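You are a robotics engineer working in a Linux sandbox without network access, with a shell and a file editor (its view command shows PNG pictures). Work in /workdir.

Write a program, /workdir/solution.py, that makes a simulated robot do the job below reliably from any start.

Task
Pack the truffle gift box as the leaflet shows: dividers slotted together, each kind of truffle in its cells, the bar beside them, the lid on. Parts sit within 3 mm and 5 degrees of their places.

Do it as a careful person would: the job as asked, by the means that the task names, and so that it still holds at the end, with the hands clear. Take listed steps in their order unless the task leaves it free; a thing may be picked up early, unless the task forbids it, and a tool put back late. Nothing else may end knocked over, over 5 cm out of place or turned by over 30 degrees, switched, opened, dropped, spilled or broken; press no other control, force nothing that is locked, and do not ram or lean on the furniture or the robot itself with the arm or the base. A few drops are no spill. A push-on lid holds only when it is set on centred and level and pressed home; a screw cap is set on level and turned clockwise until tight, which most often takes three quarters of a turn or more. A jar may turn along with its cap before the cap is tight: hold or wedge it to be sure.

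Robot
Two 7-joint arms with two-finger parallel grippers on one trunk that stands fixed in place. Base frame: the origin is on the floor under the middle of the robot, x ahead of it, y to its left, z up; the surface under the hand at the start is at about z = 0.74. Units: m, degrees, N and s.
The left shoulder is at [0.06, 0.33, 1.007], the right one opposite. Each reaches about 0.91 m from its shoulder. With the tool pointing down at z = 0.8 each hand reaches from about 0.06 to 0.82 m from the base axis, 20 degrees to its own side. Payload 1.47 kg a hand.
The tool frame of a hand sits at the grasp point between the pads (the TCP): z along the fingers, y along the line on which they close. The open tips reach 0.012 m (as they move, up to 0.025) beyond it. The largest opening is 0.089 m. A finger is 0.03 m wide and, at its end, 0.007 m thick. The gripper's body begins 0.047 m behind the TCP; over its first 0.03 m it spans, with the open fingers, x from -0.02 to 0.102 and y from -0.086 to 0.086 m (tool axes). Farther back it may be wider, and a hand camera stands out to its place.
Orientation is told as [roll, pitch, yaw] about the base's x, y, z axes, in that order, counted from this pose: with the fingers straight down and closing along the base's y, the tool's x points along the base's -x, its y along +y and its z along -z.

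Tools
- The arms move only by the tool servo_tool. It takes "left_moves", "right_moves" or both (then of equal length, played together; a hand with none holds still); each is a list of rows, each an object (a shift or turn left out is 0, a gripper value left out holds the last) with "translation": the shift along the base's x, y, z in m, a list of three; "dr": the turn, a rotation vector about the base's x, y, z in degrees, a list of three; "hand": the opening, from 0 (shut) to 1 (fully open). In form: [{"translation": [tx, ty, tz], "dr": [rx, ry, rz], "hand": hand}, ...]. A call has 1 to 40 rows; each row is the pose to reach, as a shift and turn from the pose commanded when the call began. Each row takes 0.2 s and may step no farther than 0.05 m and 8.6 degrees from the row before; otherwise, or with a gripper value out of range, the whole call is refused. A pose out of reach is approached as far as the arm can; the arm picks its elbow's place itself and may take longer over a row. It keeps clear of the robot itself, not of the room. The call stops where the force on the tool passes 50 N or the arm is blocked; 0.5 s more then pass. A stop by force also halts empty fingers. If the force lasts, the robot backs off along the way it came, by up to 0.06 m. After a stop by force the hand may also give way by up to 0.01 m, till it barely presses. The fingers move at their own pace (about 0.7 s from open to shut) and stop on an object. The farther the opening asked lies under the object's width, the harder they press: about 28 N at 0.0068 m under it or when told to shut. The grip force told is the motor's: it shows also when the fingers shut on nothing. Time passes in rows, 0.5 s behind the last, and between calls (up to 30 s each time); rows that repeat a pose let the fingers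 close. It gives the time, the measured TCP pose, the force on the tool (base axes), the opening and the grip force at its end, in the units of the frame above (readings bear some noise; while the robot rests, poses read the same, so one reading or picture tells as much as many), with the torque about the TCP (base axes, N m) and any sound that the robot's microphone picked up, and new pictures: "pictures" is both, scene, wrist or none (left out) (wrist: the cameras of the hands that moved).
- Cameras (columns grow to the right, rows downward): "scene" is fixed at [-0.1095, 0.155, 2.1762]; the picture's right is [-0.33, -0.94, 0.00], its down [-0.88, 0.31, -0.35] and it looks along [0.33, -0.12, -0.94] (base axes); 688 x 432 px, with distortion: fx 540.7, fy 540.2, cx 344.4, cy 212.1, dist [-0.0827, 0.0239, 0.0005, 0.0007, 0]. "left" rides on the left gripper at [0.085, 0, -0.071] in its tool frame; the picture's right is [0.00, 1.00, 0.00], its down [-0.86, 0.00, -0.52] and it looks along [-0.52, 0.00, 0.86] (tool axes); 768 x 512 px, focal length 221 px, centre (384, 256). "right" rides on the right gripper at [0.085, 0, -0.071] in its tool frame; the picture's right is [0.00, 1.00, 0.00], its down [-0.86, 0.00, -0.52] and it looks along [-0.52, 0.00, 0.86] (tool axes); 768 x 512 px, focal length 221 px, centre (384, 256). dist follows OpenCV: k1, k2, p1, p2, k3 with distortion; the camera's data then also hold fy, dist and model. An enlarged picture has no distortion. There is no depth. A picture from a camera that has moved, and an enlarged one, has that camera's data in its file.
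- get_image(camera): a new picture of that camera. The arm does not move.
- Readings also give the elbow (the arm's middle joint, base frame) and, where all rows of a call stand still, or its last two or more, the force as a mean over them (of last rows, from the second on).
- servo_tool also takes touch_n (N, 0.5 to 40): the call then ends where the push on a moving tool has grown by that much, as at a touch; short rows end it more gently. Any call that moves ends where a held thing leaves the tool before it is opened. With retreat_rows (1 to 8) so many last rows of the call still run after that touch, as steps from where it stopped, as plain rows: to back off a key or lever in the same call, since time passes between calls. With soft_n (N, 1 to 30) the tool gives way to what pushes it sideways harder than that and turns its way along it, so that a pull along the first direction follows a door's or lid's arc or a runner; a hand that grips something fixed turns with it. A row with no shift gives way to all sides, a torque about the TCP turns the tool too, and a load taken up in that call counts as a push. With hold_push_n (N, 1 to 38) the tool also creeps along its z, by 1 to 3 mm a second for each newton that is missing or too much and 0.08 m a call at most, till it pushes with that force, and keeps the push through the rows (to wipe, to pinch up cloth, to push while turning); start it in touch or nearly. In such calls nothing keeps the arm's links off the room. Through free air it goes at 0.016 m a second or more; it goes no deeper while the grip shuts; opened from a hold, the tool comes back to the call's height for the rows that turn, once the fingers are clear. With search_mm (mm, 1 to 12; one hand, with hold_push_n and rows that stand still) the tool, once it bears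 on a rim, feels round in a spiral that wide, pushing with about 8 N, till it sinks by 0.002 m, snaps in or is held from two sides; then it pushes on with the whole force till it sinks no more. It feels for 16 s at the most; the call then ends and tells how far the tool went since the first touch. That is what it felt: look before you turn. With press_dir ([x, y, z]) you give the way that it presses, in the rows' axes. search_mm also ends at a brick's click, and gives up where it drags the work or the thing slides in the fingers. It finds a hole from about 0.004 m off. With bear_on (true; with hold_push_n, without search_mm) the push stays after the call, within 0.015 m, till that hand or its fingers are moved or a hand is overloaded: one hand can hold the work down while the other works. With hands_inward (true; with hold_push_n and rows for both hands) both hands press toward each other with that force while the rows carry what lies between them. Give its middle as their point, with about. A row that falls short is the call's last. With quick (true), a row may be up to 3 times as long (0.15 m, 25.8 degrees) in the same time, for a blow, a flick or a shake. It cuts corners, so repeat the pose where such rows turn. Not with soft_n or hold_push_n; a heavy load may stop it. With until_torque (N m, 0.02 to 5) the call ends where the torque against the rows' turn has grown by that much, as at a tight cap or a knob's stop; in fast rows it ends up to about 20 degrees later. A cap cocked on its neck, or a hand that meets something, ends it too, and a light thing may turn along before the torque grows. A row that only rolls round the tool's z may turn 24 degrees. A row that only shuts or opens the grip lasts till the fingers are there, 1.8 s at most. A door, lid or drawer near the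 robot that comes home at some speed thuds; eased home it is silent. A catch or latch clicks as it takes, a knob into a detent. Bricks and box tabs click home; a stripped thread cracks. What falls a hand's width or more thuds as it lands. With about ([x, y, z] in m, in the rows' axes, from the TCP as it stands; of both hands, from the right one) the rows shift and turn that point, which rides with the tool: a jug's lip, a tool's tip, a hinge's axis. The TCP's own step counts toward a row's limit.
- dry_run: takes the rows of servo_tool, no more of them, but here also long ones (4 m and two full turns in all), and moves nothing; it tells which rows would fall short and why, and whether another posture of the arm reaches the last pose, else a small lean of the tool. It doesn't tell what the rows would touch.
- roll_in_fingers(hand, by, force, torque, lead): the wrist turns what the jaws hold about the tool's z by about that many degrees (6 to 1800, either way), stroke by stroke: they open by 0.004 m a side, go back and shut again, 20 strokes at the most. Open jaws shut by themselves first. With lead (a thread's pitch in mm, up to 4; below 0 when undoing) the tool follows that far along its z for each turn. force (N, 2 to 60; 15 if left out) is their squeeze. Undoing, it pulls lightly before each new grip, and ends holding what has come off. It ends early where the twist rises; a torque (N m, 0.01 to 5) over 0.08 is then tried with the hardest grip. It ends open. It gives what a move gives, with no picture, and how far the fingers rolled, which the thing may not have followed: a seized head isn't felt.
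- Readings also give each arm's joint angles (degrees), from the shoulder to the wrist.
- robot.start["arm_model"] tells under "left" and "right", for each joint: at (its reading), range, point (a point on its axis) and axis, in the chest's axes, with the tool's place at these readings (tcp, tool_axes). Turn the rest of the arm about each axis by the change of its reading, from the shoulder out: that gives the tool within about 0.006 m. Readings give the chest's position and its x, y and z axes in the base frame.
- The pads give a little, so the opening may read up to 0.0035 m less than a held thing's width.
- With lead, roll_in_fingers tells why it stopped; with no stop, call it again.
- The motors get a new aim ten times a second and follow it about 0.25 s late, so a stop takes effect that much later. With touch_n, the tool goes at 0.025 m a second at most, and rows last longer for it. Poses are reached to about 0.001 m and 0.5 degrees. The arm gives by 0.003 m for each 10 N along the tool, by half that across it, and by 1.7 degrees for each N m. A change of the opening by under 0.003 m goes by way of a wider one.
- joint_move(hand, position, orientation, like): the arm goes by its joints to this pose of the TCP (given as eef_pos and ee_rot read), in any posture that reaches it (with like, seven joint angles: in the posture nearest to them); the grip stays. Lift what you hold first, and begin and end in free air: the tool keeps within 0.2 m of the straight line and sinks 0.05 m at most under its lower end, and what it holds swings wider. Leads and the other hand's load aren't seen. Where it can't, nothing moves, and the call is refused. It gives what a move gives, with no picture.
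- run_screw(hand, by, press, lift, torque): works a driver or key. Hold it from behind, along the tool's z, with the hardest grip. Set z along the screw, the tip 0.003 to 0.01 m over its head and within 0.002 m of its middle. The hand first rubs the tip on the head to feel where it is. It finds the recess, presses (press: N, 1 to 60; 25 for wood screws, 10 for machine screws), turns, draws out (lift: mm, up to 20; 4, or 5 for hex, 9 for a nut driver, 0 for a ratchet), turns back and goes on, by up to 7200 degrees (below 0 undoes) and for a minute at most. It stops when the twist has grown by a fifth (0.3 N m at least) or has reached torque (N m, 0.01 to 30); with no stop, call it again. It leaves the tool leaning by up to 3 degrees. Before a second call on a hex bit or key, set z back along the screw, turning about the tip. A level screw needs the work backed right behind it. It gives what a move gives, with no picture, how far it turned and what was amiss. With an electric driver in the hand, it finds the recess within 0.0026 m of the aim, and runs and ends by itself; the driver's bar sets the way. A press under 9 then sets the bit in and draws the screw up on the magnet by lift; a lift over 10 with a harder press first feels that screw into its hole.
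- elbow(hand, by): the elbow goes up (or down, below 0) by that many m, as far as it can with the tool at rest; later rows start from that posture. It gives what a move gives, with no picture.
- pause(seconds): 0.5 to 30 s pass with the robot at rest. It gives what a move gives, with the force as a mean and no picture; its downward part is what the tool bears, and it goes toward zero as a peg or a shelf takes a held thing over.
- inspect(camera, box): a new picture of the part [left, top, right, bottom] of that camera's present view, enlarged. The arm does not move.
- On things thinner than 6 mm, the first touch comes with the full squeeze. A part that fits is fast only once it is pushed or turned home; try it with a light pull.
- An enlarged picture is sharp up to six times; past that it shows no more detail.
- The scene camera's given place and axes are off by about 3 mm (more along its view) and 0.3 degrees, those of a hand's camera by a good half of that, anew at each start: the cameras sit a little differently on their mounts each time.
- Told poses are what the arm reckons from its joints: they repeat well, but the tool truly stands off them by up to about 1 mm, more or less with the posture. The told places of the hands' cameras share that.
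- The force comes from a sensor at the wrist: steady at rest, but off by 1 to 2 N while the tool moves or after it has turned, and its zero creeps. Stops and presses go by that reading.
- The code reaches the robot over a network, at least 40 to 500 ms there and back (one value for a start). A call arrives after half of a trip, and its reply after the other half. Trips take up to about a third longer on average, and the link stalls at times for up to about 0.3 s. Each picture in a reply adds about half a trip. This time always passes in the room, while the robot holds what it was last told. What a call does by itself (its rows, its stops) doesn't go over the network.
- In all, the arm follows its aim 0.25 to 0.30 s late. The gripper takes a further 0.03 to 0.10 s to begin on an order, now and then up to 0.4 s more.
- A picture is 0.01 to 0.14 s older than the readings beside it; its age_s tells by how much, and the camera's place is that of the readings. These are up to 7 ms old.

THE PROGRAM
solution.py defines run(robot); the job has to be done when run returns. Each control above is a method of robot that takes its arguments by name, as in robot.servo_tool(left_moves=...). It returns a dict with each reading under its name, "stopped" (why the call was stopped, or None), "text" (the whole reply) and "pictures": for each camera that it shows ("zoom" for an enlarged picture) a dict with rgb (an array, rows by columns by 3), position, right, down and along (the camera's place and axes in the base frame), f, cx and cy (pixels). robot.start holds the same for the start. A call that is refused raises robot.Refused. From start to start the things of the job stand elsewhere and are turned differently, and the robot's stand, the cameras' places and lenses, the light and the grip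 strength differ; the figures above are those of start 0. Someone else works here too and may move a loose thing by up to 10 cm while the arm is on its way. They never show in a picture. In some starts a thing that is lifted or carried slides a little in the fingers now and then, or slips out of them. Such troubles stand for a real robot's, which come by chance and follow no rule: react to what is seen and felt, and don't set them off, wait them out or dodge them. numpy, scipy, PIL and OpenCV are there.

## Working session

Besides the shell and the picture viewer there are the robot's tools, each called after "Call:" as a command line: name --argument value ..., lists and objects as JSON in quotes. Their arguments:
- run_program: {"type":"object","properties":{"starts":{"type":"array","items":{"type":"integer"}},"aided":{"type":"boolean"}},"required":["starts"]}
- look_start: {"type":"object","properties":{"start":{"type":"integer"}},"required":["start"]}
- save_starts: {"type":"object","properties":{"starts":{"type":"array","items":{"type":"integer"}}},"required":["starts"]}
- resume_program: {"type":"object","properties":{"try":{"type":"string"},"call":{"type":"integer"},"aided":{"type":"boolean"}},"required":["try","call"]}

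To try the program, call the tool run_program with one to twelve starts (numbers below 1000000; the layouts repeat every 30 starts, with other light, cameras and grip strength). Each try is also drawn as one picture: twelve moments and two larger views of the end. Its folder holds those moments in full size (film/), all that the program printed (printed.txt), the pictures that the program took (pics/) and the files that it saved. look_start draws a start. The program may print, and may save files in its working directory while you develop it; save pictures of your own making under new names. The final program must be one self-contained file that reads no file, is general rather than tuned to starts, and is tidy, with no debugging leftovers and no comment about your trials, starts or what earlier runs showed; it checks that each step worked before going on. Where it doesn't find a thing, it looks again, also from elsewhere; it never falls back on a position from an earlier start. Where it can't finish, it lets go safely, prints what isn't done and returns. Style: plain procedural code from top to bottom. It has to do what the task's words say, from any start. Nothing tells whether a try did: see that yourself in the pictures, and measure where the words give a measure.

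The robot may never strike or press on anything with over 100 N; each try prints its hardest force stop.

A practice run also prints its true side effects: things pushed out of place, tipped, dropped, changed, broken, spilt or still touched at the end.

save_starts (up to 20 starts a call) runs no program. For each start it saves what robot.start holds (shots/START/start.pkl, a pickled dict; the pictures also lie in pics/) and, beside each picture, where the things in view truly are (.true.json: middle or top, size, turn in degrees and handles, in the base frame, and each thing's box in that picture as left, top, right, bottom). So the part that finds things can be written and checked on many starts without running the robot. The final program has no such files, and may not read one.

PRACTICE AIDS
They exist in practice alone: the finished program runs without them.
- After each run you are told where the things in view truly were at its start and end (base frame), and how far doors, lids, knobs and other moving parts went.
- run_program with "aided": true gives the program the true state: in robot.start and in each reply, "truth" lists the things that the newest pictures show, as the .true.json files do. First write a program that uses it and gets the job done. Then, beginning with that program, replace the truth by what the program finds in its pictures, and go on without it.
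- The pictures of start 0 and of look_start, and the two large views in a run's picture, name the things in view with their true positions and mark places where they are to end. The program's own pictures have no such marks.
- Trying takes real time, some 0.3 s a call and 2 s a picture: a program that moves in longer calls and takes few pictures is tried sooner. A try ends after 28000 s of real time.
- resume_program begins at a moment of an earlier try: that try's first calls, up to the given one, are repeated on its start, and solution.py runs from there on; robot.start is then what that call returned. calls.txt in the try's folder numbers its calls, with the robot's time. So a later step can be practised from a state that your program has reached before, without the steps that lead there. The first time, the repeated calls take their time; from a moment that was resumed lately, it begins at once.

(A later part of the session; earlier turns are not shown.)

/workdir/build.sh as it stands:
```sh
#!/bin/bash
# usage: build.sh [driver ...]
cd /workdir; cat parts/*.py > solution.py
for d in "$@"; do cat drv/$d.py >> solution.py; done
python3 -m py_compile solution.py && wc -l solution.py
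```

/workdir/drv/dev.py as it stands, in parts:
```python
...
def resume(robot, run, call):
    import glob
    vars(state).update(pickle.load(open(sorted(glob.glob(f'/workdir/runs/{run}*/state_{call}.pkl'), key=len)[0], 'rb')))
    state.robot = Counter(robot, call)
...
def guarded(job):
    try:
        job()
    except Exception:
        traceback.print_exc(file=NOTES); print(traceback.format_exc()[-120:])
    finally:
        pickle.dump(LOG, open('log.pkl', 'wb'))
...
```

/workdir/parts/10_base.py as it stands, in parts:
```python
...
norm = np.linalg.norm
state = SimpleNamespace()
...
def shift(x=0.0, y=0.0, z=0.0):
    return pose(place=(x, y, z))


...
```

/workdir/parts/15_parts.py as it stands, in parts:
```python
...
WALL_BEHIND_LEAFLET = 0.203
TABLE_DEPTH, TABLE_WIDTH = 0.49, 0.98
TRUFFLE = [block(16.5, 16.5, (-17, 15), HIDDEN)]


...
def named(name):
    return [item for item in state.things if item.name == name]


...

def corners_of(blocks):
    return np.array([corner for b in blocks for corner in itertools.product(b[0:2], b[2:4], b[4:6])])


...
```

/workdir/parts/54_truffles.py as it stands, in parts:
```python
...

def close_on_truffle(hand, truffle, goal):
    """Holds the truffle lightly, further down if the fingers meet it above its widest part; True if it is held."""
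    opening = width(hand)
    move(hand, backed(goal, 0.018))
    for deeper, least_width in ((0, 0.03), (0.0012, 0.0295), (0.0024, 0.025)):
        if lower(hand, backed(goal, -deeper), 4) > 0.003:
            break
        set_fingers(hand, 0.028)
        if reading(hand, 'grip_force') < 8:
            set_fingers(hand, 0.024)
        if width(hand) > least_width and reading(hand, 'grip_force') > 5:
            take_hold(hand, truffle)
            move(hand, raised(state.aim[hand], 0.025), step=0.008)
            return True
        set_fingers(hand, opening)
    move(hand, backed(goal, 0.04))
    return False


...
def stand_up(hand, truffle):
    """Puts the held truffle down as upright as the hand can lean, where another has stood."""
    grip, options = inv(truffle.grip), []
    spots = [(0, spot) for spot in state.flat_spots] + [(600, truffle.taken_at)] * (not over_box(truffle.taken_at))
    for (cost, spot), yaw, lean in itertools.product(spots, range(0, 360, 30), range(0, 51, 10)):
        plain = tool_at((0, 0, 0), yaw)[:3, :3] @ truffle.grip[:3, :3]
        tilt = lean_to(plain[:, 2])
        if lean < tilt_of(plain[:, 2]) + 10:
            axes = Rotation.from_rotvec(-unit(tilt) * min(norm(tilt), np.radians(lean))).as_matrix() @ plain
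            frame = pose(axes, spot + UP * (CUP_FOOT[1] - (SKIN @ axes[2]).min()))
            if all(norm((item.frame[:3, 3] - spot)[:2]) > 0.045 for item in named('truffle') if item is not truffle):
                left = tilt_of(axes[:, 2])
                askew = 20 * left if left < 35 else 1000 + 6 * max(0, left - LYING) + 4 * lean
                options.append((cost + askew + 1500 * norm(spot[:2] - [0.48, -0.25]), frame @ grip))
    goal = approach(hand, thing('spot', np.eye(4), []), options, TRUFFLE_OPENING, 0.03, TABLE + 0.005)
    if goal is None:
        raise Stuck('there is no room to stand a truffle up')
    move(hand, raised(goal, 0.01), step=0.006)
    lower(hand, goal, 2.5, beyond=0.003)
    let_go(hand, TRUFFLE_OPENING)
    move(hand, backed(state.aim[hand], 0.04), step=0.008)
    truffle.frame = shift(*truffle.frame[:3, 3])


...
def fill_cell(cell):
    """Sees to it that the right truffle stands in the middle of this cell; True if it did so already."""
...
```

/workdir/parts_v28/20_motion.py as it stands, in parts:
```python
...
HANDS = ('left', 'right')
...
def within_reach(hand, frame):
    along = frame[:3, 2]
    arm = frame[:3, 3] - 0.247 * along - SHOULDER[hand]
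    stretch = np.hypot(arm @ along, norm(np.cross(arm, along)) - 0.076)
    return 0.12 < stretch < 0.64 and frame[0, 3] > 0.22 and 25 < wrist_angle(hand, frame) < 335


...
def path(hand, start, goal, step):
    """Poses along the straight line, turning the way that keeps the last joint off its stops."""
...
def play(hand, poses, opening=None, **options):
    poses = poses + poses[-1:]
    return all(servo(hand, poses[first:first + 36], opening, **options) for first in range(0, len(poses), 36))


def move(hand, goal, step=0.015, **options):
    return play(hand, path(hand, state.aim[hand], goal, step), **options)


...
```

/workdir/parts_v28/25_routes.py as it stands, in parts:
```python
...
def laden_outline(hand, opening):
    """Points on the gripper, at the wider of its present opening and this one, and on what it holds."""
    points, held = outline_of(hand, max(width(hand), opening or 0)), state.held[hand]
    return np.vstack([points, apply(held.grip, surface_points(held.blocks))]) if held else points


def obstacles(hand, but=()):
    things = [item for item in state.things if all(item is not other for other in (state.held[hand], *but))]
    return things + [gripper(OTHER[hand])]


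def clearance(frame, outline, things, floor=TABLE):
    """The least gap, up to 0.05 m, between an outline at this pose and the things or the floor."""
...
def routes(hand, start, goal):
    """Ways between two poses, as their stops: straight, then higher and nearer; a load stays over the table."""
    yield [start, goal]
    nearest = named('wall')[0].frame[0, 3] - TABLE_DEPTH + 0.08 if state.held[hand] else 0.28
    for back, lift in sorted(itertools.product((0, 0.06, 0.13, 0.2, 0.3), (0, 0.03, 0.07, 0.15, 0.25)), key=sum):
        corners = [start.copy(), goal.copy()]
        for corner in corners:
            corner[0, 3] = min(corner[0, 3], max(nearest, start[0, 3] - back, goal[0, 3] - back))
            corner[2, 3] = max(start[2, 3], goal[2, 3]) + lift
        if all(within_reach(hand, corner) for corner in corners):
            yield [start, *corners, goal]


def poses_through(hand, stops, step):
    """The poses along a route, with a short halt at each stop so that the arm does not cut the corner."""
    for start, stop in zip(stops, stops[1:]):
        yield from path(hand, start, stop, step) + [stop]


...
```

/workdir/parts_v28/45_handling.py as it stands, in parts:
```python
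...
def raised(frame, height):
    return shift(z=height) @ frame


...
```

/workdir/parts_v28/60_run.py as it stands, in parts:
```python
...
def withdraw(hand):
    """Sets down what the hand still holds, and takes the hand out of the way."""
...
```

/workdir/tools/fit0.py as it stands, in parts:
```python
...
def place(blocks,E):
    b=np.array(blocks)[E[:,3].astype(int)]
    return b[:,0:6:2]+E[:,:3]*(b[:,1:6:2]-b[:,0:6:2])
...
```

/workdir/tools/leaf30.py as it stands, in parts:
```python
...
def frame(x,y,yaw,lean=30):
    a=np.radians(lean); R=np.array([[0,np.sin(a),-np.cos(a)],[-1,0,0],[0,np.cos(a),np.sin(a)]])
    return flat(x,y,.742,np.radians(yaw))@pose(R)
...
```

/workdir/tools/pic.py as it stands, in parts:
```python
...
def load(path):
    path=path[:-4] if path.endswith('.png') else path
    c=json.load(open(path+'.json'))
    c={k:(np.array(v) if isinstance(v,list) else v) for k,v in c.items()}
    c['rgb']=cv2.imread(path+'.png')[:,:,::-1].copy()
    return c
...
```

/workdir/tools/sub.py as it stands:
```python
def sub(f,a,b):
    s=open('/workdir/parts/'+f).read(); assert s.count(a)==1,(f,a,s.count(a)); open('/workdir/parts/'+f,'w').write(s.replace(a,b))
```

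View /workdir/view/a.png

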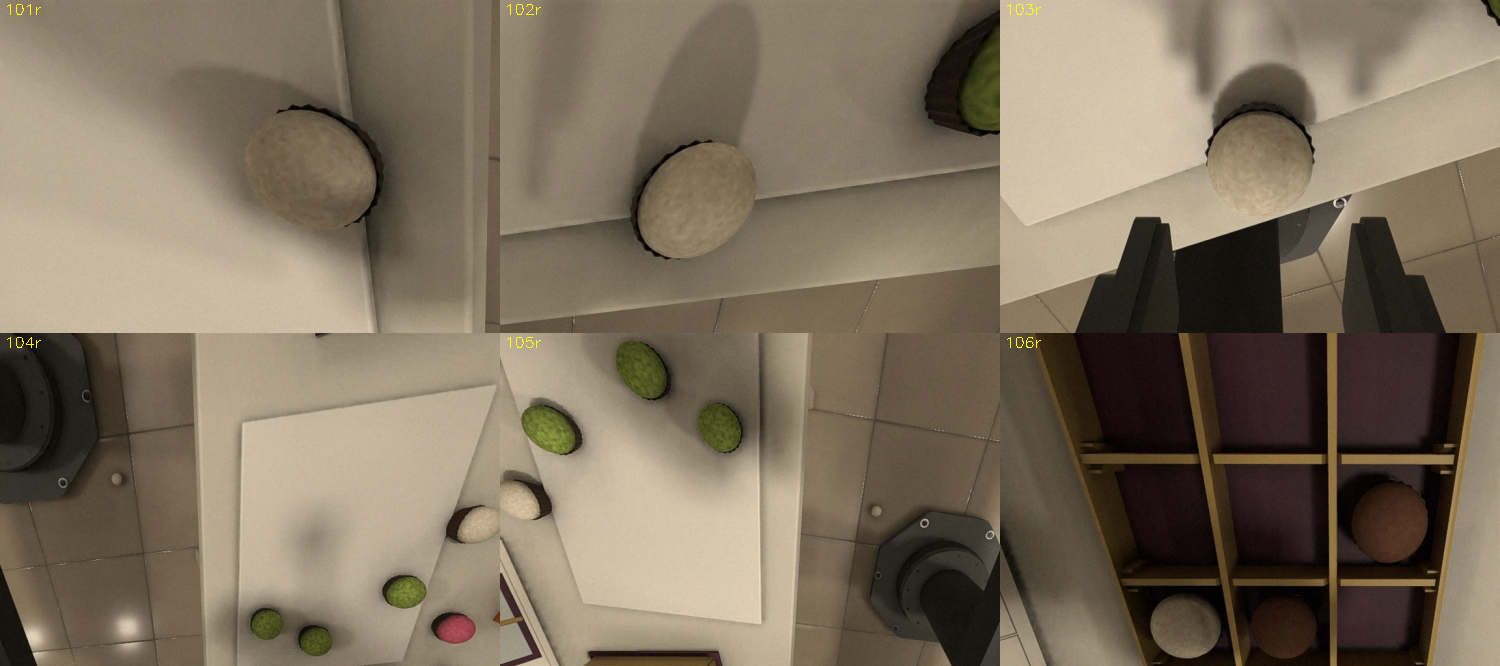

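```bash
cd /workdir && cat drv/e15.py && python3 - <<'E'
exec(open('tools/sub.py').read())
sub('15_parts.py', '''def corners_of(blocks):''', '''def short_of_room(place):
    """How much farther from the table's front edge a thing at this place had better be carried."""
    return max(0, named('wall')[0].frame[0, 3] - TABLE_DEPTH + EDGE_ROOM - place[0])


def corners_of(blocks):''')
sub('15_parts.py', '''TABLE_DEPTH, TABLE_WIDTH = 0.49, 0.98
''', '''TABLE_DEPTH, TABLE_WIDTH = 0.49, 0.98
EDGE_ROOM = 0.085
''')
sub('25_routes.py', "- TABLE_DEPTH + 0.08 if state.held[hand]", "- TABLE_DEPTH + EDGE_ROOM if state.held[hand]")
sub('54_truffles.py', '''def close_on_truffle(hand, truffle, goal):''', '''def lift_truffle(hand, truffle):
    """Lifts the held truffle; from near the table's edge it goes inward as it rises, where there is a clear way."""
    start, outline, things = state.aim[hand], laden_outline(hand, None), obstacles(hand)
    inward, above_tray = short_of_room(truffle.taken_at), raised(start, 0.008)
    stops = [start, raised(start, 0.025)]
    for share, aside in itertools.product((1, 0.6, 0.3) if inward else (), (0, 0.5, -0.5, 1, -1)):
        goal = shift(inward * share, inward * share * aside) @ stops[-1]
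        if within_reach(hand, goal) and all(clearance(p, outline, things, 0) > 0.003
                                            for p in path(hand, above_tray, goal, 0.005)):
            stops = [start, above_tray, goal]
            break
    play(hand, list(poses_through(hand, stops, 0.008))[:-1])


def close_on_truffle(hand, truffle, goal):''')
sub('54_truffles.py', '''            move(hand, raised(state.aim[hand], 0.025), step=0.008)
            return True''', '''            lift_truffle(hand, truffle)
            return True''')
sub('54_truffles.py', '''                options.append((cost + askew + 1500 * norm(spot[:2] - [0.48, -0.25]), frame @ grip))''',
'''                far = 1500 * norm(spot[:2] - [0.48, -0.25]) + 6000 * short_of_room(spot)
                options.append((cost + askew + far, frame @ grip))''')
E
ls runs/039_start11/state_*; grep -n -E 'DROPPED|> fill_cell' runs/039_start11/notes.txt | cut -c1-100
```

```text
def job(robot):
    resume(robot, '040_start75', 755)
    state.robot.n = 864; state.reply = robot.start; state.aim = {h: tool(h) for h in HANDS}
    for t in named('truffle'):
        if t.kind == PISTACHIO: forget(t)
    seek_missing(make_truffle((0.4144, -0.0652, 0.799)))
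    pack_truffles(); pack_bar(); close_lid()
    for hand in HANDS: withdraw(hand)
    print('all in')
def run(robot): guarded(lambda: job(robot))
runs/039_start11/state_104.pkl
runs/039_start11/state_122.pkl
runs/039_start11/state_140.pkl
runs/039_start11/state_158.pkl
runs/039_start11/state_176.pkl
runs/039_start11/state_21.pkl
runs/039_start11/state_212.pkl
runs/039_start11/state_260.pkl
runs/039_start11/state_287.pkl
runs/039_start11/state_314.pkl
runs/039_start11/state_340.pkl
runs/039_start11/state_36.pkl
runs/039_start11/state_487.pkl
runs/039_start11/state_514.pkl
runs/039_start11/state_540.pkl
runs/039_start11/state_56.pkl
runs/039_start11/state_68.pkl
runs/039_start11/state_86.pkl
127: 176  276.6 > fill_cell (0,0)
147: 212  335.3 > fill_cell (1,1)
177: 260  401.7 > fill_cell (2,2)
196: 287  434.6 > fill_cell (0,1)
215: 314  468.7 > fill_cell (1,2)
233: 340  501.3 > fill_cell (2,3)
246: 359  526.0 !! DROPPED truffle (360.2 12.0 797.0 | -0.7 0.4 30.1)
274: 413  595.3 !! DROPPED truffle (387.4 108.5 762.7 | 96.2 -1.0 -0.2)
318: 487  693.1 > fill_cell (0,2)
337: 514  728.3 > fill_cell (1,3)
355: 540  761.2 > fill_cell (2,0)
367: 557  788.4 !! DROPPED truffle (279.7 -188.8 768.1 | -6.9 -69.3 0.2)
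```

```bash
cd /workdir && cat > drv/e16.py <<'E'
def job(robot):
    x = robot.start['time']
    run, call, cells = ('042_start81', 431, [(1, 2), (2, 3)]) if 755 < x < 770 and abs(robot.start['right_eef_pos'][0] - 0.5) < 0.12 and robot.start['right_eef_pos'][0] > 0.45 else ('039_start11', 540, [(2, 0)])
    print(run, x)
    resume(robot, run, call)
    for cell in cells: fill_cell(cell)
    for hand in HANDS: withdraw(hand)
    print('all in')
def run(robot): guarded(lambda: job(robot))
E
./build.sh dev e16; grep -n '> fill_cell' runs/042_start81/notes.txt | tail -3; python3 -c "
import pickle
for r,c in (('042_start81',431),('039_start11',540)):
    s=pickle.load(open(f'runs/{r}/state_{c}.pkl','rb')); print(s['reply']['time'], s['reply']['right_eef_pos'])"
```

```text
2119 solution.py
272: 400  709.2 > fill_cell (0,1)
295: 431  762.5 > fill_cell (1,2)
349: 509  894.3 > fill_cell (2,3)
762.5 [0.5135, 0.0458, 0.8329]
761.2 [0.5, 0.0329, 0.8717]
```

```bash
cd /workdir && sed -i "s/if 755 < x < 770 and .* else (/if x > 762 else (/" drv/e16.py && head -3 drv/e16.py && ./build.sh dev e16
```

```text
def job(robot):
    x = robot.start['time']
    run, call, cells = ('042_start81', 431, [(1, 2), (2, 3)]) if x > 762 else ('039_start11', 540, [(2, 0)])
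2119 solution.py
```

Call:
resume_program --try "042_start81" --call 431 --aided true

```text
start 81: the program ran to its end; ended at 931 s after 101 calls; force stops 0; side effects: none; picture: runs/043_start81/film.png
truly, at the start (base frame, m): gift box middle [0.554, 0.043, 0.753], turned -82.0 degrees; short card divider middle [0.691, 0.337, 0.755], turned -75.0 degrees; short card divider middle [0.723, 0.346, 0.755], turned -75.0 degrees; short card divider middle [0.755, 0.354, 0.755], turned -75.0 degrees; short card divider middle [0.786, 0.363, 0.755], turned -75.0 degrees; long card divider middle [0.819, 0.371, 0.755], turned -75.0 degrees; long card divider middle [0.85, 0.379, 0.755], turned -75.0 degrees; cocoa truffle middle [0.48, -0.151, 0.762], turned 48.0 degrees; cocoa truffle middle [0.554, -0.188, 0.762], turned 105.0 degrees; cocoa truffle middle [0.605, -0.175, 0.762], turned -90.0 degrees; coconut truffle middle [0.444, -0.235, 0.762], turned 92.0 degrees; coconut truffle middle [0.541, -0.239, 0.762], turned -90.0 degrees; coconut truffle middle [0.654, -0.244, 0.759], turned 10.0 degrees; pistachio truffle middle [0.469, -0.324, 0.762], turned 96.0 degrees; pistachio truffle middle [0.524, -0.352, 0.762], turned -46.0 degrees; pistachio truffle middle [0.606, -0.303, 0.762], turned -90.0 degrees
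truly, at the end (base frame, m): gift box middle [0.558, 0.041, 0.753], turned -82.0 degrees; short card divider middle [0.55, 0.106, 0.755], turned -172.0 degrees; short card divider middle [0.556, 0.058, 0.755], turned -172.0 degrees; short card divider middle [0.563, 0.009, 0.755], turned -172.0 degrees; short card divider middle [0.569, -0.04, 0.755], turned -172.0 degrees; long card divider middle [0.581, 0.056, 0.755], turned -82.0 degrees; long card divider middle [0.532, 0.049, 0.755], turned -82.0 degrees; cocoa truffle middle [0.511, 0.027, 0.761], turned 83.0 degrees; cocoa truffle middle [0.594, 0.137, 0.761], turned 45.0 degrees; cocoa truffle middle [0.553, 0.081, 0.761], turned -126.0 degrees; coconut truffle middle [0.559, 0.034, 0.761], turned 122.0 degrees; coconut truffle middle [0.601, 0.088, 0.761], turned -64.0 degrees; coconut truffle middle [0.517, -0.022, 0.761], turned 43.0 degrees; pistachio truffle middle [0.469, -0.324, 0.762], turned 96.0 degrees; pistachio truffle middle [0.524, -0.351, 0.762], turned -46.0 degrees; pistachio truffle middle [0.606, -0.303, 0.762], turned -90.0 degrees
042_start81 762.9
all in
```

```bash
cd /workdir && cut -c1-150 runs/043_start81/notes.txt | sed -n 1,75p
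```

```text
 431  762.5 > fill_cell (1,2)
 434  767.4   fit box [0] 0.85 (-0.8 0.2 1.1 | -0.0 0.1 0.3)
 434  767.4   truffle [0] cocoa 0.07 [513.4  27.6 762.5] [-45.2  -5.7   0.1] tilt 55
 434  767.4     look_into right (1, 2) None
 440  777.0   truffle [1, 2] coconut 0.55 [ 443.7 -235.1  764.2] [-3.3  0.9  4.2] tilt 4
 442  781.3     approach -> (0.0 0.0 25.9 | 176.7 -34.1 0.0)
 443  781.3   truffle [3] coconut 0.54 [ 443.9 -235.9  764.1] [ 0.2 -0.8 -0.1] tilt 9
 443  781.3   truffle [3, 1, 2] coconut 0.53 [ 443.6 -235.3  764.1] [-0.1 -0.3 -0.1] tilt 2
 445  787.6     lower -> -0.0002 F [0.  0.  0.2] w 0.0395 0.0
 446  789.0     set_fingers -> 0.0307 F [ 0.3 -0.2  0.1] w 0.0307 6.3
 447  790.3     set_fingers -> 0.0307 F [ 0.2 -0.2  0.1] w 0.0307 18.0
 448  793.4 > set_in_cell right (1,2)
 451  797.6   fit box [4] 0.87 (0.8 -0.3 0.1 | 0.2 -0.1 -0.0)
 453  802.9     lower -> 0.0004 F [-0.2  0.5 -0.1] w 0.0307 18.1
 454  804.3     set_fingers -> 0.0355 F [0.1 0.3 0.3] w 0.0355 0.0
 458  809.1   fit box [5] 0.92 (0.1 -0.2 -0.2 | -0.1 0.1 -0.3)
 458  809.1   truffle [5] coconut 0.71 [556.9  32.8 762.4] [-1.2  0.5  0. ] tilt 30
 458  809.1   truffle [5] coconut 0.69 [556.9  32.8 762.4] [-0.1  0.1 -0. ] tilt 0
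 458  809.1     look_into right (1, 2) coconut [-0.7 -1.2  0. ] tilt 0
 458  809.1 > fill_cell (2,3)
 461  813.1   fit box [6] 0.94 (-0.4 -0.3 0.3 | -0.1 0.2 0.3)
 461  813.1   truffle [6] cocoa 0.05 [512.9  23.1 761.7] [-3.5 46.  -1. ] tilt 51
 461  813.1     look_into right (2, 3) None
 467  823.1   truffle [7, 8] coconut 0.60 [ 653.4 -244.4  760.9] [-0.6  0.6  0.9] tilt 17
 469  827.2     approach -> (0.0 0.0 25.9 | 176.7 -34.1 0.0)
 470  827.2   truffle [9] coconut 0.48 [ 653.3 -244.7  760.8] [-0.1 -0.3 -0.1] tilt 15
 470  827.2   truffle [9, 7, 8] coconut 0.56 [ 653.4 -244.6  760.7] [-0.  -0.2 -0.2] tilt 17
 472  833.4     lower -> 0.0000 F [0.3 0.  0.6] w 0.0405 0.0
 473  834.9     set_fingers -> 0.0305 F [-0.3 -0.2  0.3] w 0.0305 4.3
 474  836.4     set_fingers -> 0.0305 F [0.  0.  0.2] w 0.0305 15.1
 475  836.4 !!   STOP stopped in row 5 (right hand): the held thing left the tool;
 476  840.3     set_fingers -> 0.0345 F [ 0.  -0.1  0.4] w 0.0345 0.0
 476  840.3 !! DROPPED truffle (653.1 -244.5 772.9 | 0.0 0.1 0.0)
 476  840.3 !! > seek_missing truffle
 485  851.6   fit box [12] 0.95 (-0.1 -0.3 -0.2 | -0.0 0.0 -0.0)
 485  851.6   truffle [12] cocoa -0.32 [510.4  11.7 760.9] [-5.6 34.4 -1.6] tilt 21
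 485  851.6     look_into right (2, 3) None
 491  861.9   truffle [13, 14] coconut 0.61 [ 652.2 -248.8  760.8] [-1.8  2.2  0.8] tilt 17
 493  866.0     approach -> (0.0 0.0 25.9 | 176.7 -34.2 0.0)
 494  866.0   truffle [15] coconut 0.44 [ 652.2 -249.2  760.7] [ 0.  -0.4 -0.1] tilt 25
 494  866.0   truffle [15, 13, 14] coconut 0.54 [ 652.2 -249.1  760.8] [-0.  -0.3 -0. ] tilt 19
 496  872.3     lower -> 0.0001 F [ 0.  -0.1  0.4] w 0.0395 0.0
 497  873.7     set_fingers -> 0.0305 F [ 0.1 -0.2  0.5] w 0.0305 5.2
 498  875.3     set_fingers -> 0.0305 F [ 0.  -0.2  0.1] w 0.0305 15.5
 499  877.2 > set_in_cell right (2,3)
 502  881.4   fit box [16] 0.88 (0.3 0.5 -0.2 | 0.1 -0.4 -0.0)
 504  884.1   STOP stopped in row 8 (right hand): the force on the tool changed
 504  886.8     lower -> 0.0006 F [0.2 0.1 0.6] w 0.0305 15.2
 505  888.2     set_fingers -> 0.0352 F [-0.3  0.1 -0.1] w 0.0352 0.0
 509  892.8   fit box [17] 0.93 (-0.2 -0.4 0.3 | -0.1 0.3 0.0)
 509  892.8   truffle [17] coconut 0.72 [510.1 -26.2 762.6] [-6.1 -3.3 -0. ] tilt 9
 509  892.8   truffle [17] coconut 0.70 [510.3 -26.  762.6] [ 0.2  0.2 -0. ] tilt 0
 509  892.8     look_into right (2, 3) coconut [ 2.3 -6.3 -0. ] tilt 0
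 509  892.8 > centre_in_cell right truffle (2,3)
 512  896.9   fit box [18] 0.90 (-0.0 0.5 -0.3 | 0.1 -0.4 -0.0)
 514  901.9     lower -> -0.0001 F [0.  0.3 0.1] w 0.04 0.1
 515  903.3     set_fingers -> 0.0275 F [0.5 0.1 1.3] w 0.0275 3.1
 516  904.7     set_fingers -> 0.0312 F [-0.3  0.1  0.1] w 0.0312 0.0
 520  910.4   fit box [19] 0.86 (0.6 0.7 0.6 | -0.1 0.3 0.0)
 522  915.2     lower -> -0.0000 F [-0.5  0.   0.2] w 0.0452 0.1
 523  916.7     set_fingers -> 0.0265 F [-0.1  0.1  0. ] w 0.0265 0.0
 524  917.9     set_fingers -> 0.0305 F [-0.3  0.2 -0.3] w 0.0305 0.1
 528  922.7   fit box [20] 0.93 (-0.2 -0.2 -0.1 | -0.0 0.1 -0.0)
 528  922.7   truffle [20] coconut 0.75 [516.8 -23.2 762.9] [-0.5 -0.1  0.1] tilt 12
 528  922.7   truffle [20] coconut 0.74 [517.  -23.2 762.9] [ 0.2  0.1 -0. ] tilt 0
 528  922.7     look_into right (2, 3) coconut [-0.  -0.3  0.1] tilt 0
 528  922.7 > withdraw left j [29, -33, -36, 114, -19, 92, 86]
 530  926.4 > withdraw right j [-10, 16, 31, 126, 10, 38, -86]
```

```bash
cd /workdir && cp -r parts parts_v29 && ./build.sh && awk 'length>120' solution.py | wc -l && grep -c -E "open\(|pickle|truth" solution.py
```

```text
1983 solution.py
0
0
```

Call:
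run_program --starts '[90,93,96,99,102,105,108,111,114,117]'

```text
start 90: the program ran to its end; ended at 993 s after 665 calls; force stops 0; side effects: none; picture: runs/044_start90/film.png
truly, at the start (base frame, m): gift box middle [0.428, 0.042, 0.753], turned -92.0 degrees; short card divider middle [0.529, 0.298, 0.755], turned -71.0 degrees; short card divider middle [0.56, 0.308, 0.755], turned -71.0 degrees; short card divider middle [0.591, 0.319, 0.755], turned -71.0 degrees; short card divider middle [0.623, 0.329, 0.755], turned -71.0 degrees; long card divider middle [0.654, 0.339, 0.755], turned -71.0 degrees; long card divider middle [0.685, 0.349, 0.755], turned -71.0 degrees; cocoa truffle middle [0.303, -0.117, 0.756], turned 0.0 degrees; cocoa truffle middle [0.407, -0.174, 0.762], turned 47.0 degrees; cocoa truffle middle [0.475, -0.153, 0.762], turned 3.0 degrees; coconut truffle middle [0.276, -0.238, 0.756], turned -112.0 degrees; coconut truffle middle [0.397, -0.263, 0.762], turned 150.0 degrees; coconut truffle middle [0.47, -0.237, 0.762], turned 22.0 degrees; pistachio truffle middle [0.295, -0.357, 0.76], turned 22.0 degrees; pistachio truffle middle [0.405, -0.317, 0.762], turned -90.0 degrees; pistachio truffle middle [0.469, -0.317, 0.762], turned -90.0 degrees
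truly, at the end (base frame, m): gift box middle [0.429, 0.041, 0.753], turned -92.0 degrees; short card divider middle [0.432, 0.108, 0.755], turned 178.0 degrees; short card divider middle [0.43, 0.059, 0.755], turned 178.0 degrees; short card divider middle [0.428, 0.01, 0.755], turned 178.0 degrees; short card divider middle [0.426, -0.039, 0.755], turned 178.0 degrees; long card divider middle [0.455, 0.053, 0.755], turned -92.0 degrees; long card divider middle [0.406, 0.055, 0.755], turned -92.0 degrees; cocoa truffle middle [0.379, 0.037, 0.761], turned 73.0 degrees; cocoa truffle middle [0.481, 0.131, 0.761], turned 63.0 degrees; cocoa truffle middle [0.431, 0.083, 0.761], turned 15.0 degrees; coconut truffle middle [0.377, -0.012, 0.761], turned -98.0 degrees; coconut truffle middle [0.481, 0.082, 0.761], turned -179.0 degrees; coconut truffle middle [0.429, 0.036, 0.761], turned 50.0 degrees; pistachio truffle middle [0.384, 0.135, 0.761], turned 68.0 degrees; pistachio truffle middle [0.479, 0.033, 0.761], turned -59.0 degrees; pistachio truffle middle [0.427, -0.014, 0.761], turned -48.0 degrees
The box is packed and closed.

start 93: the program ran to its end; ended at 876 s after 615 calls; force stops 0; side effects: none; picture: runs/044_start93/film.png
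truly, at the start (base frame, m): gift box middle [0.401, 0.095, 0.753], turned 3.0 degrees; short card divider middle [0.502, 0.406, 0.755], turned -89.0 degrees; short card divider middle [0.535, 0.406, 0.755], turned -89.0 degrees; short card divider middle [0.568, 0.407, 0.755], turned -89.0 degrees; short card divider middle [0.601, 0.408, 0.755], turned -89.0 degrees; long card divider middle [0.634, 0.408, 0.755], turned -89.0 degrees; long card divider middle [0.667, 0.409, 0.755], turned -89.0 degrees; cocoa truffle middle [0.34, -0.029, 0.756], turned -166.0 degrees; cocoa truffle middle [0.412, -0.104, 0.762], turned -175.0 degrees; cocoa truffle middle [0.469, -0.139, 0.762], turned -90.0 degrees; coconut truffle middle [0.348, -0.159, 0.762], turned -176.0 degrees; coconut truffle middle [0.405, -0.203, 0.762], turned -90.0 degrees; coconut truffle middle [0.469, -0.203, 0.762], turned -90.0 degrees; pistachio truffle middle [0.283, -0.312, 0.756], turned -50.0 degrees; pistachio truffle middle [0.364, -0.259, 0.762], turned 47.0 degrees; pistachio truffle middle [0.485, -0.272, 0.762], turned 100.0 degrees
truly, at the end (base frame, m): gift box middle [0.404, 0.094, 0.753], turned 2.0 degrees; short card divider middle [0.337, 0.091, 0.755], turned -88.0 degrees; short card divider middle [0.386, 0.092, 0.755], turned -88.0 degrees; short card divider middle [0.435, 0.094, 0.755], turned -88.0 degrees; short card divider middle [0.484, 0.096, 0.755], turned -88.0 degrees; long card divider middle [0.391, 0.117, 0.755], turned 2.0 degrees; long card divider middle [0.393, 0.068, 0.755], turned 2.0 degrees; cocoa truffle middle [0.412, 0.045, 0.761], turned 119.0 degrees; cocoa truffle middle [0.362, 0.091, 0.761], turned -164.0 degrees; cocoa truffle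 middle [0.311, 0.138, 0.761], turned -162.0 degrees; coconut truffle middle [0.462, 0.045, 0.761], turned 124.0 degrees; coconut truffle middle [0.36, 0.14, 0.761], turned 17.0 degrees; coconut truffle middle [0.411, 0.094, 0.761], turned -43.0 degrees; pistachio truffle middle [0.314, 0.041, 0.761], turned -18.0 degrees; pistachio truffle middle [0.41, 0.142, 0.761], turned -13.0 degrees; pistachio truffle middle [0.46, 0.095, 0.761], turned 143.0 degrees
The box is packed and closed.

start 96: the program ran to its end; ended at 1105 s after 646 calls; force stops 0; side effects: none; picture: runs/044_start96/film.png
truly, at the start (base frame, m): gift box middle [0.484, -0.005, 0.753], turned -91.0 degrees; short card divider middle [0.563, 0.398, 0.755], turned -97.0 degrees; short card divider middle [0.595, 0.394, 0.755], turned -97.0 degrees; short card divider middle [0.628, 0.39, 0.755], turned -97.0 degrees; short card divider middle [0.661, 0.386, 0.755], turned -97.0 degrees; long card divider middle [0.694, 0.381, 0.755], turned -97.0 degrees; long card divider middle [0.726, 0.377, 0.755], turned -97.0 degrees; cocoa truffle middle [0.391, -0.189, 0.762], turned -90.0 degrees; cocoa truffle middle [0.469, -0.167, 0.762], turned 168.0 degrees; cocoa truffle middle [0.519, -0.189, 0.762], turned -90.0 degrees; coconut truffle middle [0.34, -0.232, 0.756], turned -75.0 degrees; coconut truffle middle [0.444, -0.229, 0.762], turned -156.0 degrees; coconut truffle middle [0.567, -0.262, 0.759], turned 128.0 degrees; pistachio truffle middle [0.326, -0.364, 0.756], turned 73.0 degrees; pistachio truffle middle [0.444, -0.298, 0.762], turned -46.0 degrees; pistachio truffle middle [0.581, -0.327, 0.756], turned -133.0 degrees
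truly, at the end (base frame, m): gift box middle [0.485, -0.007, 0.753], turned -91.0 degrees; short card divider middle [0.487, 0.059, 0.755], turned 179.0 degrees; short card divider middle [0.485, 0.01, 0.755], turned 178.0 degrees; short card divider middle [0.484, -0.039, 0.755], turned 179.0 degrees; short card divider middle [0.482, -0.088, 0.755], turned 178.0 degrees; long card divider middle [0.51, 0.004, 0.755], turned -92.0 degrees; long card divider middle [0.46, 0.005, 0.755], turned -92.0 degrees; cocoa truffle middle [0.486, 0.036, 0.761], turned -60.0 degrees; cocoa truffle middle [0.437, -0.012, 0.761], turned -164.0 degrees; cocoa truffle middle [0.537, 0.083, 0.761], turned 13.0 degrees; coconut truffle middle [0.435, -0.062, 0.761], turned -47.0 degrees; coconut truffle middle [0.536, 0.034, 0.761], turned -127.0 degrees; coconut truffle middle [0.485, -0.014, 0.761], turned -166.0 degrees; pistachio truffle middle [0.438, 0.086, 0.761], turned 87.0 degrees; pistachio truffle middle [0.534, -0.016, 0.761], turned -16.0 degrees; pistachio truffle middle [0.483, -0.062, 0.761], turned -146.0 degrees
The box is packed and closed.

start 99: the program ran to its end; ended at 907 s after 617 calls; force stops 0; side effects: none; picture: runs/044_start99/film.png
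truly, at the start (base frame, m): gift box middle [0.517, 0.026, 0.753], turned -95.0 degrees; short card divider middle [0.598, 0.389, 0.755], turned -95.0 degrees; short card divider middle [0.631, 0.386, 0.755], turned -95.0 degrees; short card divider middle [0.664, 0.383, 0.755], turned -95.0 degrees; short card divider middle [0.697, 0.381, 0.755], turned -95.0 degrees; long card divider middle [0.729, 0.377, 0.755], turned -95.0 degrees; long card divider middle [0.762, 0.374, 0.755], turned -95.0 degrees; cocoa truffle middle [0.407, -0.142, 0.759], turned 32.0 degrees; cocoa truffle middle [0.544, -0.173, 0.762], turned -121.0 degrees; cocoa truffle middle [0.61, -0.171, 0.762], turned 53.0 degrees; coconut truffle middle [0.452, -0.242, 0.762], turned -93.0 degrees; coconut truffle middle [0.51, -0.256, 0.762], turned -176.0 degrees; coconut truffle middle [0.595, -0.248, 0.762], turned 70.0 degrees; pistachio truffle middle [0.431, -0.304, 0.762], turned -20.0 degrees; pistachio truffle middle [0.512, -0.309, 0.762], turned -93.0 degrees; pistachio truffle middle [0.576, -0.313, 0.762], turned -93.0 degrees
truly, at the end (base frame, m): gift box middle [0.518, 0.025, 0.753], turned -96.0 degrees; short card divider middle [0.525, 0.092, 0.755], turned 174.0 degrees; short card divider middle [0.52, 0.043, 0.755], turned 174.0 degrees; short card divider middle [0.516, -0.006, 0.755], turned 174.0 degrees; short card divider middle [0.511, -0.055, 0.755], turned 174.0 degrees; long card divider middle [0.544, 0.035, 0.755], turned -96.0 degrees; long card divider middle [0.495, 0.04, 0.755], turned -96.0 degrees; cocoa truffle middle [0.469, 0.023, 0.761], turned 70.0 degrees; cocoa truffle middle [0.575, 0.111, 0.761], turned -30.0 degrees; cocoa truffle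 middle [0.522, 0.067, 0.761], turned 39.0 degrees; coconut truffle middle [0.464, -0.025, 0.761], turned -81.0 degrees; coconut truffle middle [0.571, 0.063, 0.761], turned -161.0 degrees; coconut truffle middle [0.517, 0.019, 0.761], turned 85.0 degrees; pistachio truffle middle [0.478, 0.12, 0.761], turned -4.0 degrees; pistachio truffle middle [0.566, 0.014, 0.761], turned -81.0 degrees; pistachio truffle middle [0.513, -0.03, 0.761], turned -81.0 degrees
The box is packed and closed.

start 102: the program ran to its end; ended at 1015 s after 669 calls; force stops 0; side effects: none; picture: runs/044_start102/film.png
truly, at the start (base frame, m): gift box middle [0.511, 0.044, 0.753], turned -86.0 degrees; short card divider middle [0.644, 0.353, 0.755], turned -90.0 degrees; short card divider middle [0.677, 0.353, 0.755], turned -90.0 degrees; short card divider middle [0.71, 0.353, 0.755], turned -90.0 degrees; short card divider middle [0.743, 0.352, 0.755], turned -90.0 degrees; long card divider middle [0.776, 0.352, 0.755], turned -90.0 degrees; long card divider middle [0.809, 0.351, 0.755], turned -90.0 degrees; cocoa truffle middle [0.419, -0.121, 0.756], turned -14.0 degrees; cocoa truffle middle [0.495, -0.207, 0.762], turned 90.0 degrees; cocoa truffle middle [0.601, -0.156, 0.762], turned -34.0 degrees; coconut truffle middle [0.416, -0.263, 0.762], turned 3.0 degrees; coconut truffle middle [0.505, -0.253, 0.762], turned -90.0 degrees; coconut truffle middle [0.569, -0.253, 0.762], turned -90.0 degrees; pistachio truffle middle [0.381, -0.346, 0.756], turned 75.0 degrees; pistachio truffle middle [0.505, -0.317, 0.762], turned -90.0 degrees; pistachio truffle middle [0.585, -0.342, 0.762], turned -28.0 degrees
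truly, at the end (base frame, m): gift box middle [0.514, 0.042, 0.753], turned -86.0 degrees; short card divider middle [0.51, 0.108, 0.755], turned -176.0 degrees; short card divider middle [0.513, 0.059, 0.755], turned -175.0 degrees; short card divider middle [0.517, 0.01, 0.755], turned -176.0 degrees; short card divider middle [0.52, -0.039, 0.755], turned -176.0 degrees; long card divider middle [0.538, 0.055, 0.755], turned -86.0 degrees; long card divider middle [0.489, 0.051, 0.755], turned -86.0 degrees; cocoa truffle middle [0.466, 0.03, 0.761], turned 20.0 degrees; cocoa truffle middle [0.556, 0.135, 0.761], turned 140.0 degrees; cocoa truffle middle [0.512, 0.084, 0.761], turned -46.0 degrees; coconut truffle middle [0.514, 0.034, 0.761], turned 32.0 degrees; coconut truffle middle [0.56, 0.087, 0.761], turned -62.0 degrees; coconut truffle middle [0.47, -0.018, 0.761], turned -41.0 degrees; pistachio truffle middle [0.458, 0.129, 0.761], turned 27.0 degrees; pistachio truffle middle [0.564, 0.038, 0.761], turned -61.0 degrees; pistachio truffle middle [0.518, -0.015, 0.761], turned 20.0 degrees
The box is packed and closed.

start 105: the program ran to its end; ended at 354 s after 267 calls; force stops 0; side effects: none; picture: runs/044_start105/film.png
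truly, at the start (base frame, m): gift box middle [0.424, 0.073, 0.753], turned -90.0 degrees; short card divider middle [0.512, 0.435, 0.755], turned -102.0 degrees; short card divider middle [0.544, 0.428, 0.755], turned -102.0 degrees; short card divider middle [0.576, 0.421, 0.755], turned -102.0 degrees; short card divider middle [0.608, 0.414, 0.755], turned -102.0 degrees; long card divider middle [0.64, 0.406, 0.755], turned -102.0 degrees; long card divider middle [0.673, 0.399, 0.755], turned -102.0 degrees; cocoa truffle middle [0.341, -0.139, 0.762], turned -90.0 degrees; cocoa truffle middle [0.384, -0.089, 0.759], turned 87.0 degrees; cocoa truffle middle [0.514, -0.09, 0.759], turned 71.0 degrees; coconut truffle middle [0.341, -0.203, 0.762], turned -90.0 degrees; coconut truffle middle [0.405, -0.203, 0.762], turned -90.0 degrees; coconut truffle middle [0.436, -0.157, 0.762], turned 0.0 degrees; pistachio truffle middle [0.341, -0.267, 0.762], turned -90.0 degrees; pistachio truffle middle [0.405, -0.267, 0.762], turned -90.0 degrees; pistachio truffle middle [0.524, -0.253, 0.756], turned 30.0 degrees
truly, at the end (base frame, m): gift box middle [0.433, 0.07, 0.753], turned -92.0 degrees; short card divider middle [0.436, 0.137, 0.755], turned 178.0 degrees; short card divider middle [0.434, 0.088, 0.755], turned 178.0 degrees; short card divider middle [0.433, 0.039, 0.755], turned 178.0 degrees; short card divider middle [0.431, -0.01, 0.755], turned 178.0 degrees; long card divider middle [0.459, 0.081, 0.755], turned -92.0 degrees; long card divider middle [0.677, 0.397, 0.755], turned -103.0 degrees; cocoa truffle middle [0.341, -0.139, 0.762], turned -90.0 degrees; cocoa truffle middle [0.384, -0.089, 0.759], turned 87.0 degrees; cocoa truffle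 middle [0.514, -0.09, 0.759], turned 71.0 degrees; coconut truffle middle [0.341, -0.203, 0.762], turned -90.0 degrees; coconut truffle middle [0.405, -0.203, 0.762], turned -90.0 degrees; coconut truffle middle [0.436, -0.157, 0.762], turned 0.0 degrees; pistachio truffle middle [0.341, -0.267, 0.762], turned -90.0 degrees; pistachio truffle middle [0.405, -0.267, 0.762], turned -90.0 degrees; pistachio truffle middle [0.524, -0.253, 0.756], turned 30.0 degrees
Stopped: a divider does not go in. Not done: the long dividers, the truffles, the bar, the lid

start 108: the program ran to its end; ended at 970 s after 685 calls; force stops 0; side effects: none; picture: runs/044_start108/film.png
truly, at the start (base frame, m): gift box middle [0.48, 0.129, 0.753], turned -85.0 degrees; short card divider middle [0.599, 0.473, 0.755], turned -91.0 degrees; short card divider middle [0.632, 0.473, 0.755], turned -91.0 degrees; short card divider middle [0.665, 0.472, 0.755], turned -91.0 degrees; short card divider middle [0.698, 0.472, 0.755], turned -91.0 degrees; long card divider middle [0.731, 0.471, 0.755], turned -91.0 degrees; long card divider middle [0.764, 0.471, 0.755], turned -91.0 degrees; cocoa truffle middle [0.327, -0.027, 0.756], turned -12.0 degrees; cocoa truffle middle [0.473, -0.079, 0.762], turned -66.0 degrees; cocoa truffle middle [0.542, -0.054, 0.76], turned 38.0 degrees; coconut truffle middle [0.379, -0.12, 0.762], turned -51.0 degrees; coconut truffle middle [0.462, -0.166, 0.762], turned -89.0 degrees; coconut truffle middle [0.526, -0.165, 0.762], turned -89.0 degrees; pistachio truffle middle [0.352, -0.243, 0.759], turned -70.0 degrees; pistachio truffle middle [0.463, -0.23, 0.762], turned -89.0 degrees; pistachio truffle middle [0.527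, -0.229, 0.762], turned -89.0 degrees
truly, at the end (base frame, m): gift box middle [0.48, 0.13, 0.753], turned -85.0 degrees; short card divider middle [0.474, 0.196, 0.755], turned 5.0 degrees; short card divider middle [0.479, 0.147, 0.755], turned -175.0 degrees; short card divider middle [0.484, 0.099, 0.755], turned -175.0 degrees; short card divider middle [0.488, 0.05, 0.755], turned -175.0 degrees; long card divider middle [0.504, 0.144, 0.755], turned -85.0 degrees; long card divider middle [0.455, 0.14, 0.755], turned -85.0 degrees; cocoa truffle middle [0.432, 0.118, 0.761], turned 20.0 degrees; cocoa truffle middle [0.522, 0.224, 0.761], turned -40.0 degrees; cocoa truffle middle [0.477, 0.171, 0.761], turned 80.0 degrees; coconut truffle middle [0.436, 0.068, 0.761], turned -19.0 degrees; coconut truffle middle [0.526, 0.175, 0.761], turned -60.0 degrees; coconut truffle middle [0.481, 0.123, 0.761], turned -42.0 degrees; pistachio truffle middle [0.424, 0.216, 0.761], turned -130.0 degrees; pistachio truffle middle [0.531, 0.127, 0.761], turned -61.0 degrees; pistachio truffle middle [0.486, 0.073, 0.761], turned -61.0 degrees
The box is packed and closed.

start 111: the program ran to its end; ended at 1085 s after 704 calls; force stops 0; side effects: none; picture: runs/044_start111/film.png
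truly, at the start (base frame, m): gift box middle [0.554, 0.043, 0.753], turned -82.0 degrees; short card divider middle [0.691, 0.337, 0.755], turned -75.0 degrees; short card divider middle [0.723, 0.346, 0.755], turned -75.0 degrees; short card divider middle [0.755, 0.354, 0.755], turned -75.0 degrees; short card divider middle [0.786, 0.363, 0.755], turned -75.0 degrees; long card divider middle [0.819, 0.371, 0.755], turned -75.0 degrees; long card divider middle [0.85, 0.379, 0.755], turned -75.0 degrees; cocoa truffle middle [0.48, -0.151, 0.762], turned 48.0 degrees; cocoa truffle middle [0.554, -0.188, 0.762], turned 105.0 degrees; cocoa truffle middle [0.605, -0.175, 0.762], turned -90.0 degrees; coconut truffle middle [0.444, -0.235, 0.762], turned 92.0 degrees; coconut truffle middle [0.541, -0.239, 0.762], turned -90.0 degrees; coconut truffle middle [0.654, -0.244, 0.759], turned 10.0 degrees; pistachio truffle middle [0.469, -0.324, 0.762], turned 96.0 degrees; pistachio truffle middle [0.524, -0.352, 0.762], turned -46.0 degrees; pistachio truffle middle [0.606, -0.303, 0.762], turned -90.0 degrees
truly, at the end (base frame, m): gift box middle [0.557, 0.042, 0.753], turned -81.0 degrees; short card divider middle [0.547, 0.108, 0.755], turned -171.0 degrees; short card divider middle [0.554, 0.059, 0.755], turned -171.0 degrees; short card divider middle [0.562, 0.011, 0.755], turned -171.0 degrees; short card divider middle [0.569, -0.038, 0.755], turned -171.0 degrees; long card divider middle [0.58, 0.057, 0.755], turned -81.0 degrees; long card divider middle [0.531, 0.05, 0.755], turned -81.0 degrees; cocoa truffle middle [0.511, 0.029, 0.761], turned 91.0 degrees; cocoa truffle middle [0.592, 0.139, 0.761], turned 137.0 degrees; cocoa truffle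 middle [0.552, 0.084, 0.761], turned -35.0 degrees; coconut truffle middle [0.559, 0.036, 0.761], turned 140.0 degrees; coconut truffle middle [0.599, 0.092, 0.761], turned -62.0 degrees; coconut truffle middle [0.517, -0.02, 0.761], turned 84.0 degrees; pistachio truffle middle [0.567, -0.014, 0.761], turned 54.0 degrees; pistachio truffle middle [0.607, 0.043, 0.761], turned 15.0 degrees; pistachio truffle middle [0.496, 0.126, 0.761], turned -37.0 degrees
The box is packed and closed.

start 114: the program ran to its end; ended at 1007 s after 680 calls; force stops 0; side effects: none; picture: runs/044_start114/film.png
truly, at the start (base frame, m): gift box middle [0.468, 0.068, 0.753], turned -83.0 degrees; short card divider middle [0.585, 0.418, 0.755], turned -96.0 degrees; short card divider middle [0.618, 0.415, 0.755], turned -96.0 degrees; short card divider middle [0.651, 0.411, 0.755], turned -96.0 degrees; short card divider middle [0.684, 0.407, 0.755], turned -96.0 degrees; long card divider middle [0.716, 0.403, 0.755], turned -96.0 degrees; long card divider middle [0.749, 0.399, 0.755], turned -96.0 degrees; cocoa truffle middle [0.386, -0.113, 0.762], turned 171.0 degrees; cocoa truffle middle [0.495, -0.14, 0.762], turned -2.0 degrees; cocoa truffle middle [0.55, -0.126, 0.762], turned 117.0 degrees; coconut truffle middle [0.426, -0.201, 0.762], turned -46.0 degrees; coconut truffle middle [0.494, -0.195, 0.762], turned -62.0 degrees; coconut truffle middle [0.585, -0.198, 0.759], turned 137.0 degrees; pistachio truffle middle [0.383, -0.268, 0.762], turned 74.0 degrees; pistachio truffle middle [0.468, -0.259, 0.762], turned -94.0 degrees; pistachio truffle middle [0.547, -0.275, 0.762], turned -46.0 degrees
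truly, at the end (base frame, m): gift box middle [0.469, 0.069, 0.753], turned -83.0 degrees; short card divider middle [0.462, 0.135, 0.755], turned -173.0 degrees; short card divider middle [0.468, 0.086, 0.755], turned -173.0 degrees; short card divider middle [0.474, 0.037, 0.755], turned -173.0 degrees; short card divider middle [0.48, -0.012, 0.755], turned -173.0 degrees; long card divider middle [0.493, 0.083, 0.755], turned -83.0 degrees; long card divider middle [0.444, 0.077, 0.755], turned -83.0 degrees; cocoa truffle middle [0.422, 0.055, 0.761], turned -158.0 degrees; cocoa truffle middle [0.507, 0.165, 0.761], turned 105.0 degrees; cocoa truffle middle [0.464, 0.111, 0.761], turned 163.0 degrees; coconut truffle middle [0.513, 0.116, 0.761], turned -15.0 degrees; coconut truffle middle [0.471, 0.062, 0.761], turned -34.0 degrees; coconut truffle middle [0.428, 0.007, 0.761], turned -149.0 degrees; pistachio truffle middle [0.409, 0.153, 0.761], turned 106.0 degrees; pistachio truffle middle [0.519, 0.069, 0.761], turned -68.0 degrees; pistachio truffle middle [0.477, 0.013, 0.761], turned -11.0 degrees
The box is packed and closed.

start 117: the program ran to its end; ended at 436 s after 267 calls; force stops 0; side effects: none; picture: runs/044_start117/film.png
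truly, at the start (base frame, m): gift box middle [0.487, 0.124, 0.753], turned -83.0 degrees; short card divider middle [0.637, 0.51, 0.755], turned -105.0 degrees; short card divider middle [0.669, 0.501, 0.755], turned -105.0 degrees; short card divider middle [0.701, 0.493, 0.755], turned -105.0 degrees; short card divider middle [0.733, 0.485, 0.755], turned -105.0 degrees; long card divider middle [0.764, 0.476, 0.755], turned -105.0 degrees; long card divider middle [0.796, 0.467, 0.755], turned -105.0 degrees; cocoa truffle middle [0.443, -0.082, 0.762], turned -138.0 degrees; cocoa truffle middle [0.519, -0.091, 0.762], turned -90.0 degrees; cocoa truffle middle [0.591, -0.055, 0.762], turned 129.0 degrees; coconut truffle middle [0.456, -0.156, 0.762], turned -90.0 degrees; coconut truffle middle [0.52, -0.155, 0.762], turned -90.0 degrees; coconut truffle middle [0.581, -0.115, 0.762], turned -85.0 degrees; pistachio truffle middle [0.383, -0.226, 0.756], turned 95.0 degrees; pistachio truffle middle [0.532, -0.227, 0.762], turned 26.0 degrees; pistachio truffle middle [0.584, -0.219, 0.762], turned -90.0 degrees
truly, at the end (base frame, m): gift box middle [0.494, 0.12, 0.753], turned -83.0 degrees; short card divider middle [0.487, 0.186, 0.755], turned -173.0 degrees; short card divider middle [0.493, 0.138, 0.755], turned -173.0 degrees; short card divider middle [0.499, 0.089, 0.755], turned -173.0 degrees; short card divider middle [0.505, 0.041, 0.755], turned -173.0 degrees; long card divider middle [0.518, 0.135, 0.755], turned -83.0 degrees; long card divider middle [0.783, 0.471, 0.75], turned -104.0 degrees; cocoa truffle middle [0.443, -0.082, 0.762], turned -138.0 degrees; cocoa truffle middle [0.519, -0.091, 0.762], turned -90.0 degrees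; cocoa truffle middle [0.591, -0.055, 0.762], turned 129.0 degrees; coconut truffle middle [0.456, -0.156, 0.762], turned -90.0 degrees; coconut truffle middle [0.52, -0.155, 0.762], turned -90.0 degrees; coconut truffle middle [0.581, -0.115, 0.762], turned -85.0 degrees; pistachio truffle middle [0.383, -0.226, 0.756], turned 95.0 degrees; pistachio truffle middle [0.532, -0.227, 0.762], turned 26.0 degrees; pistachio truffle middle [0.584, -0.219, 0.762], turned -90.0 degrees
Stopped: there is no way to the box with the divider. Not done: the long dividers, the truffles, the bar, the lid
```

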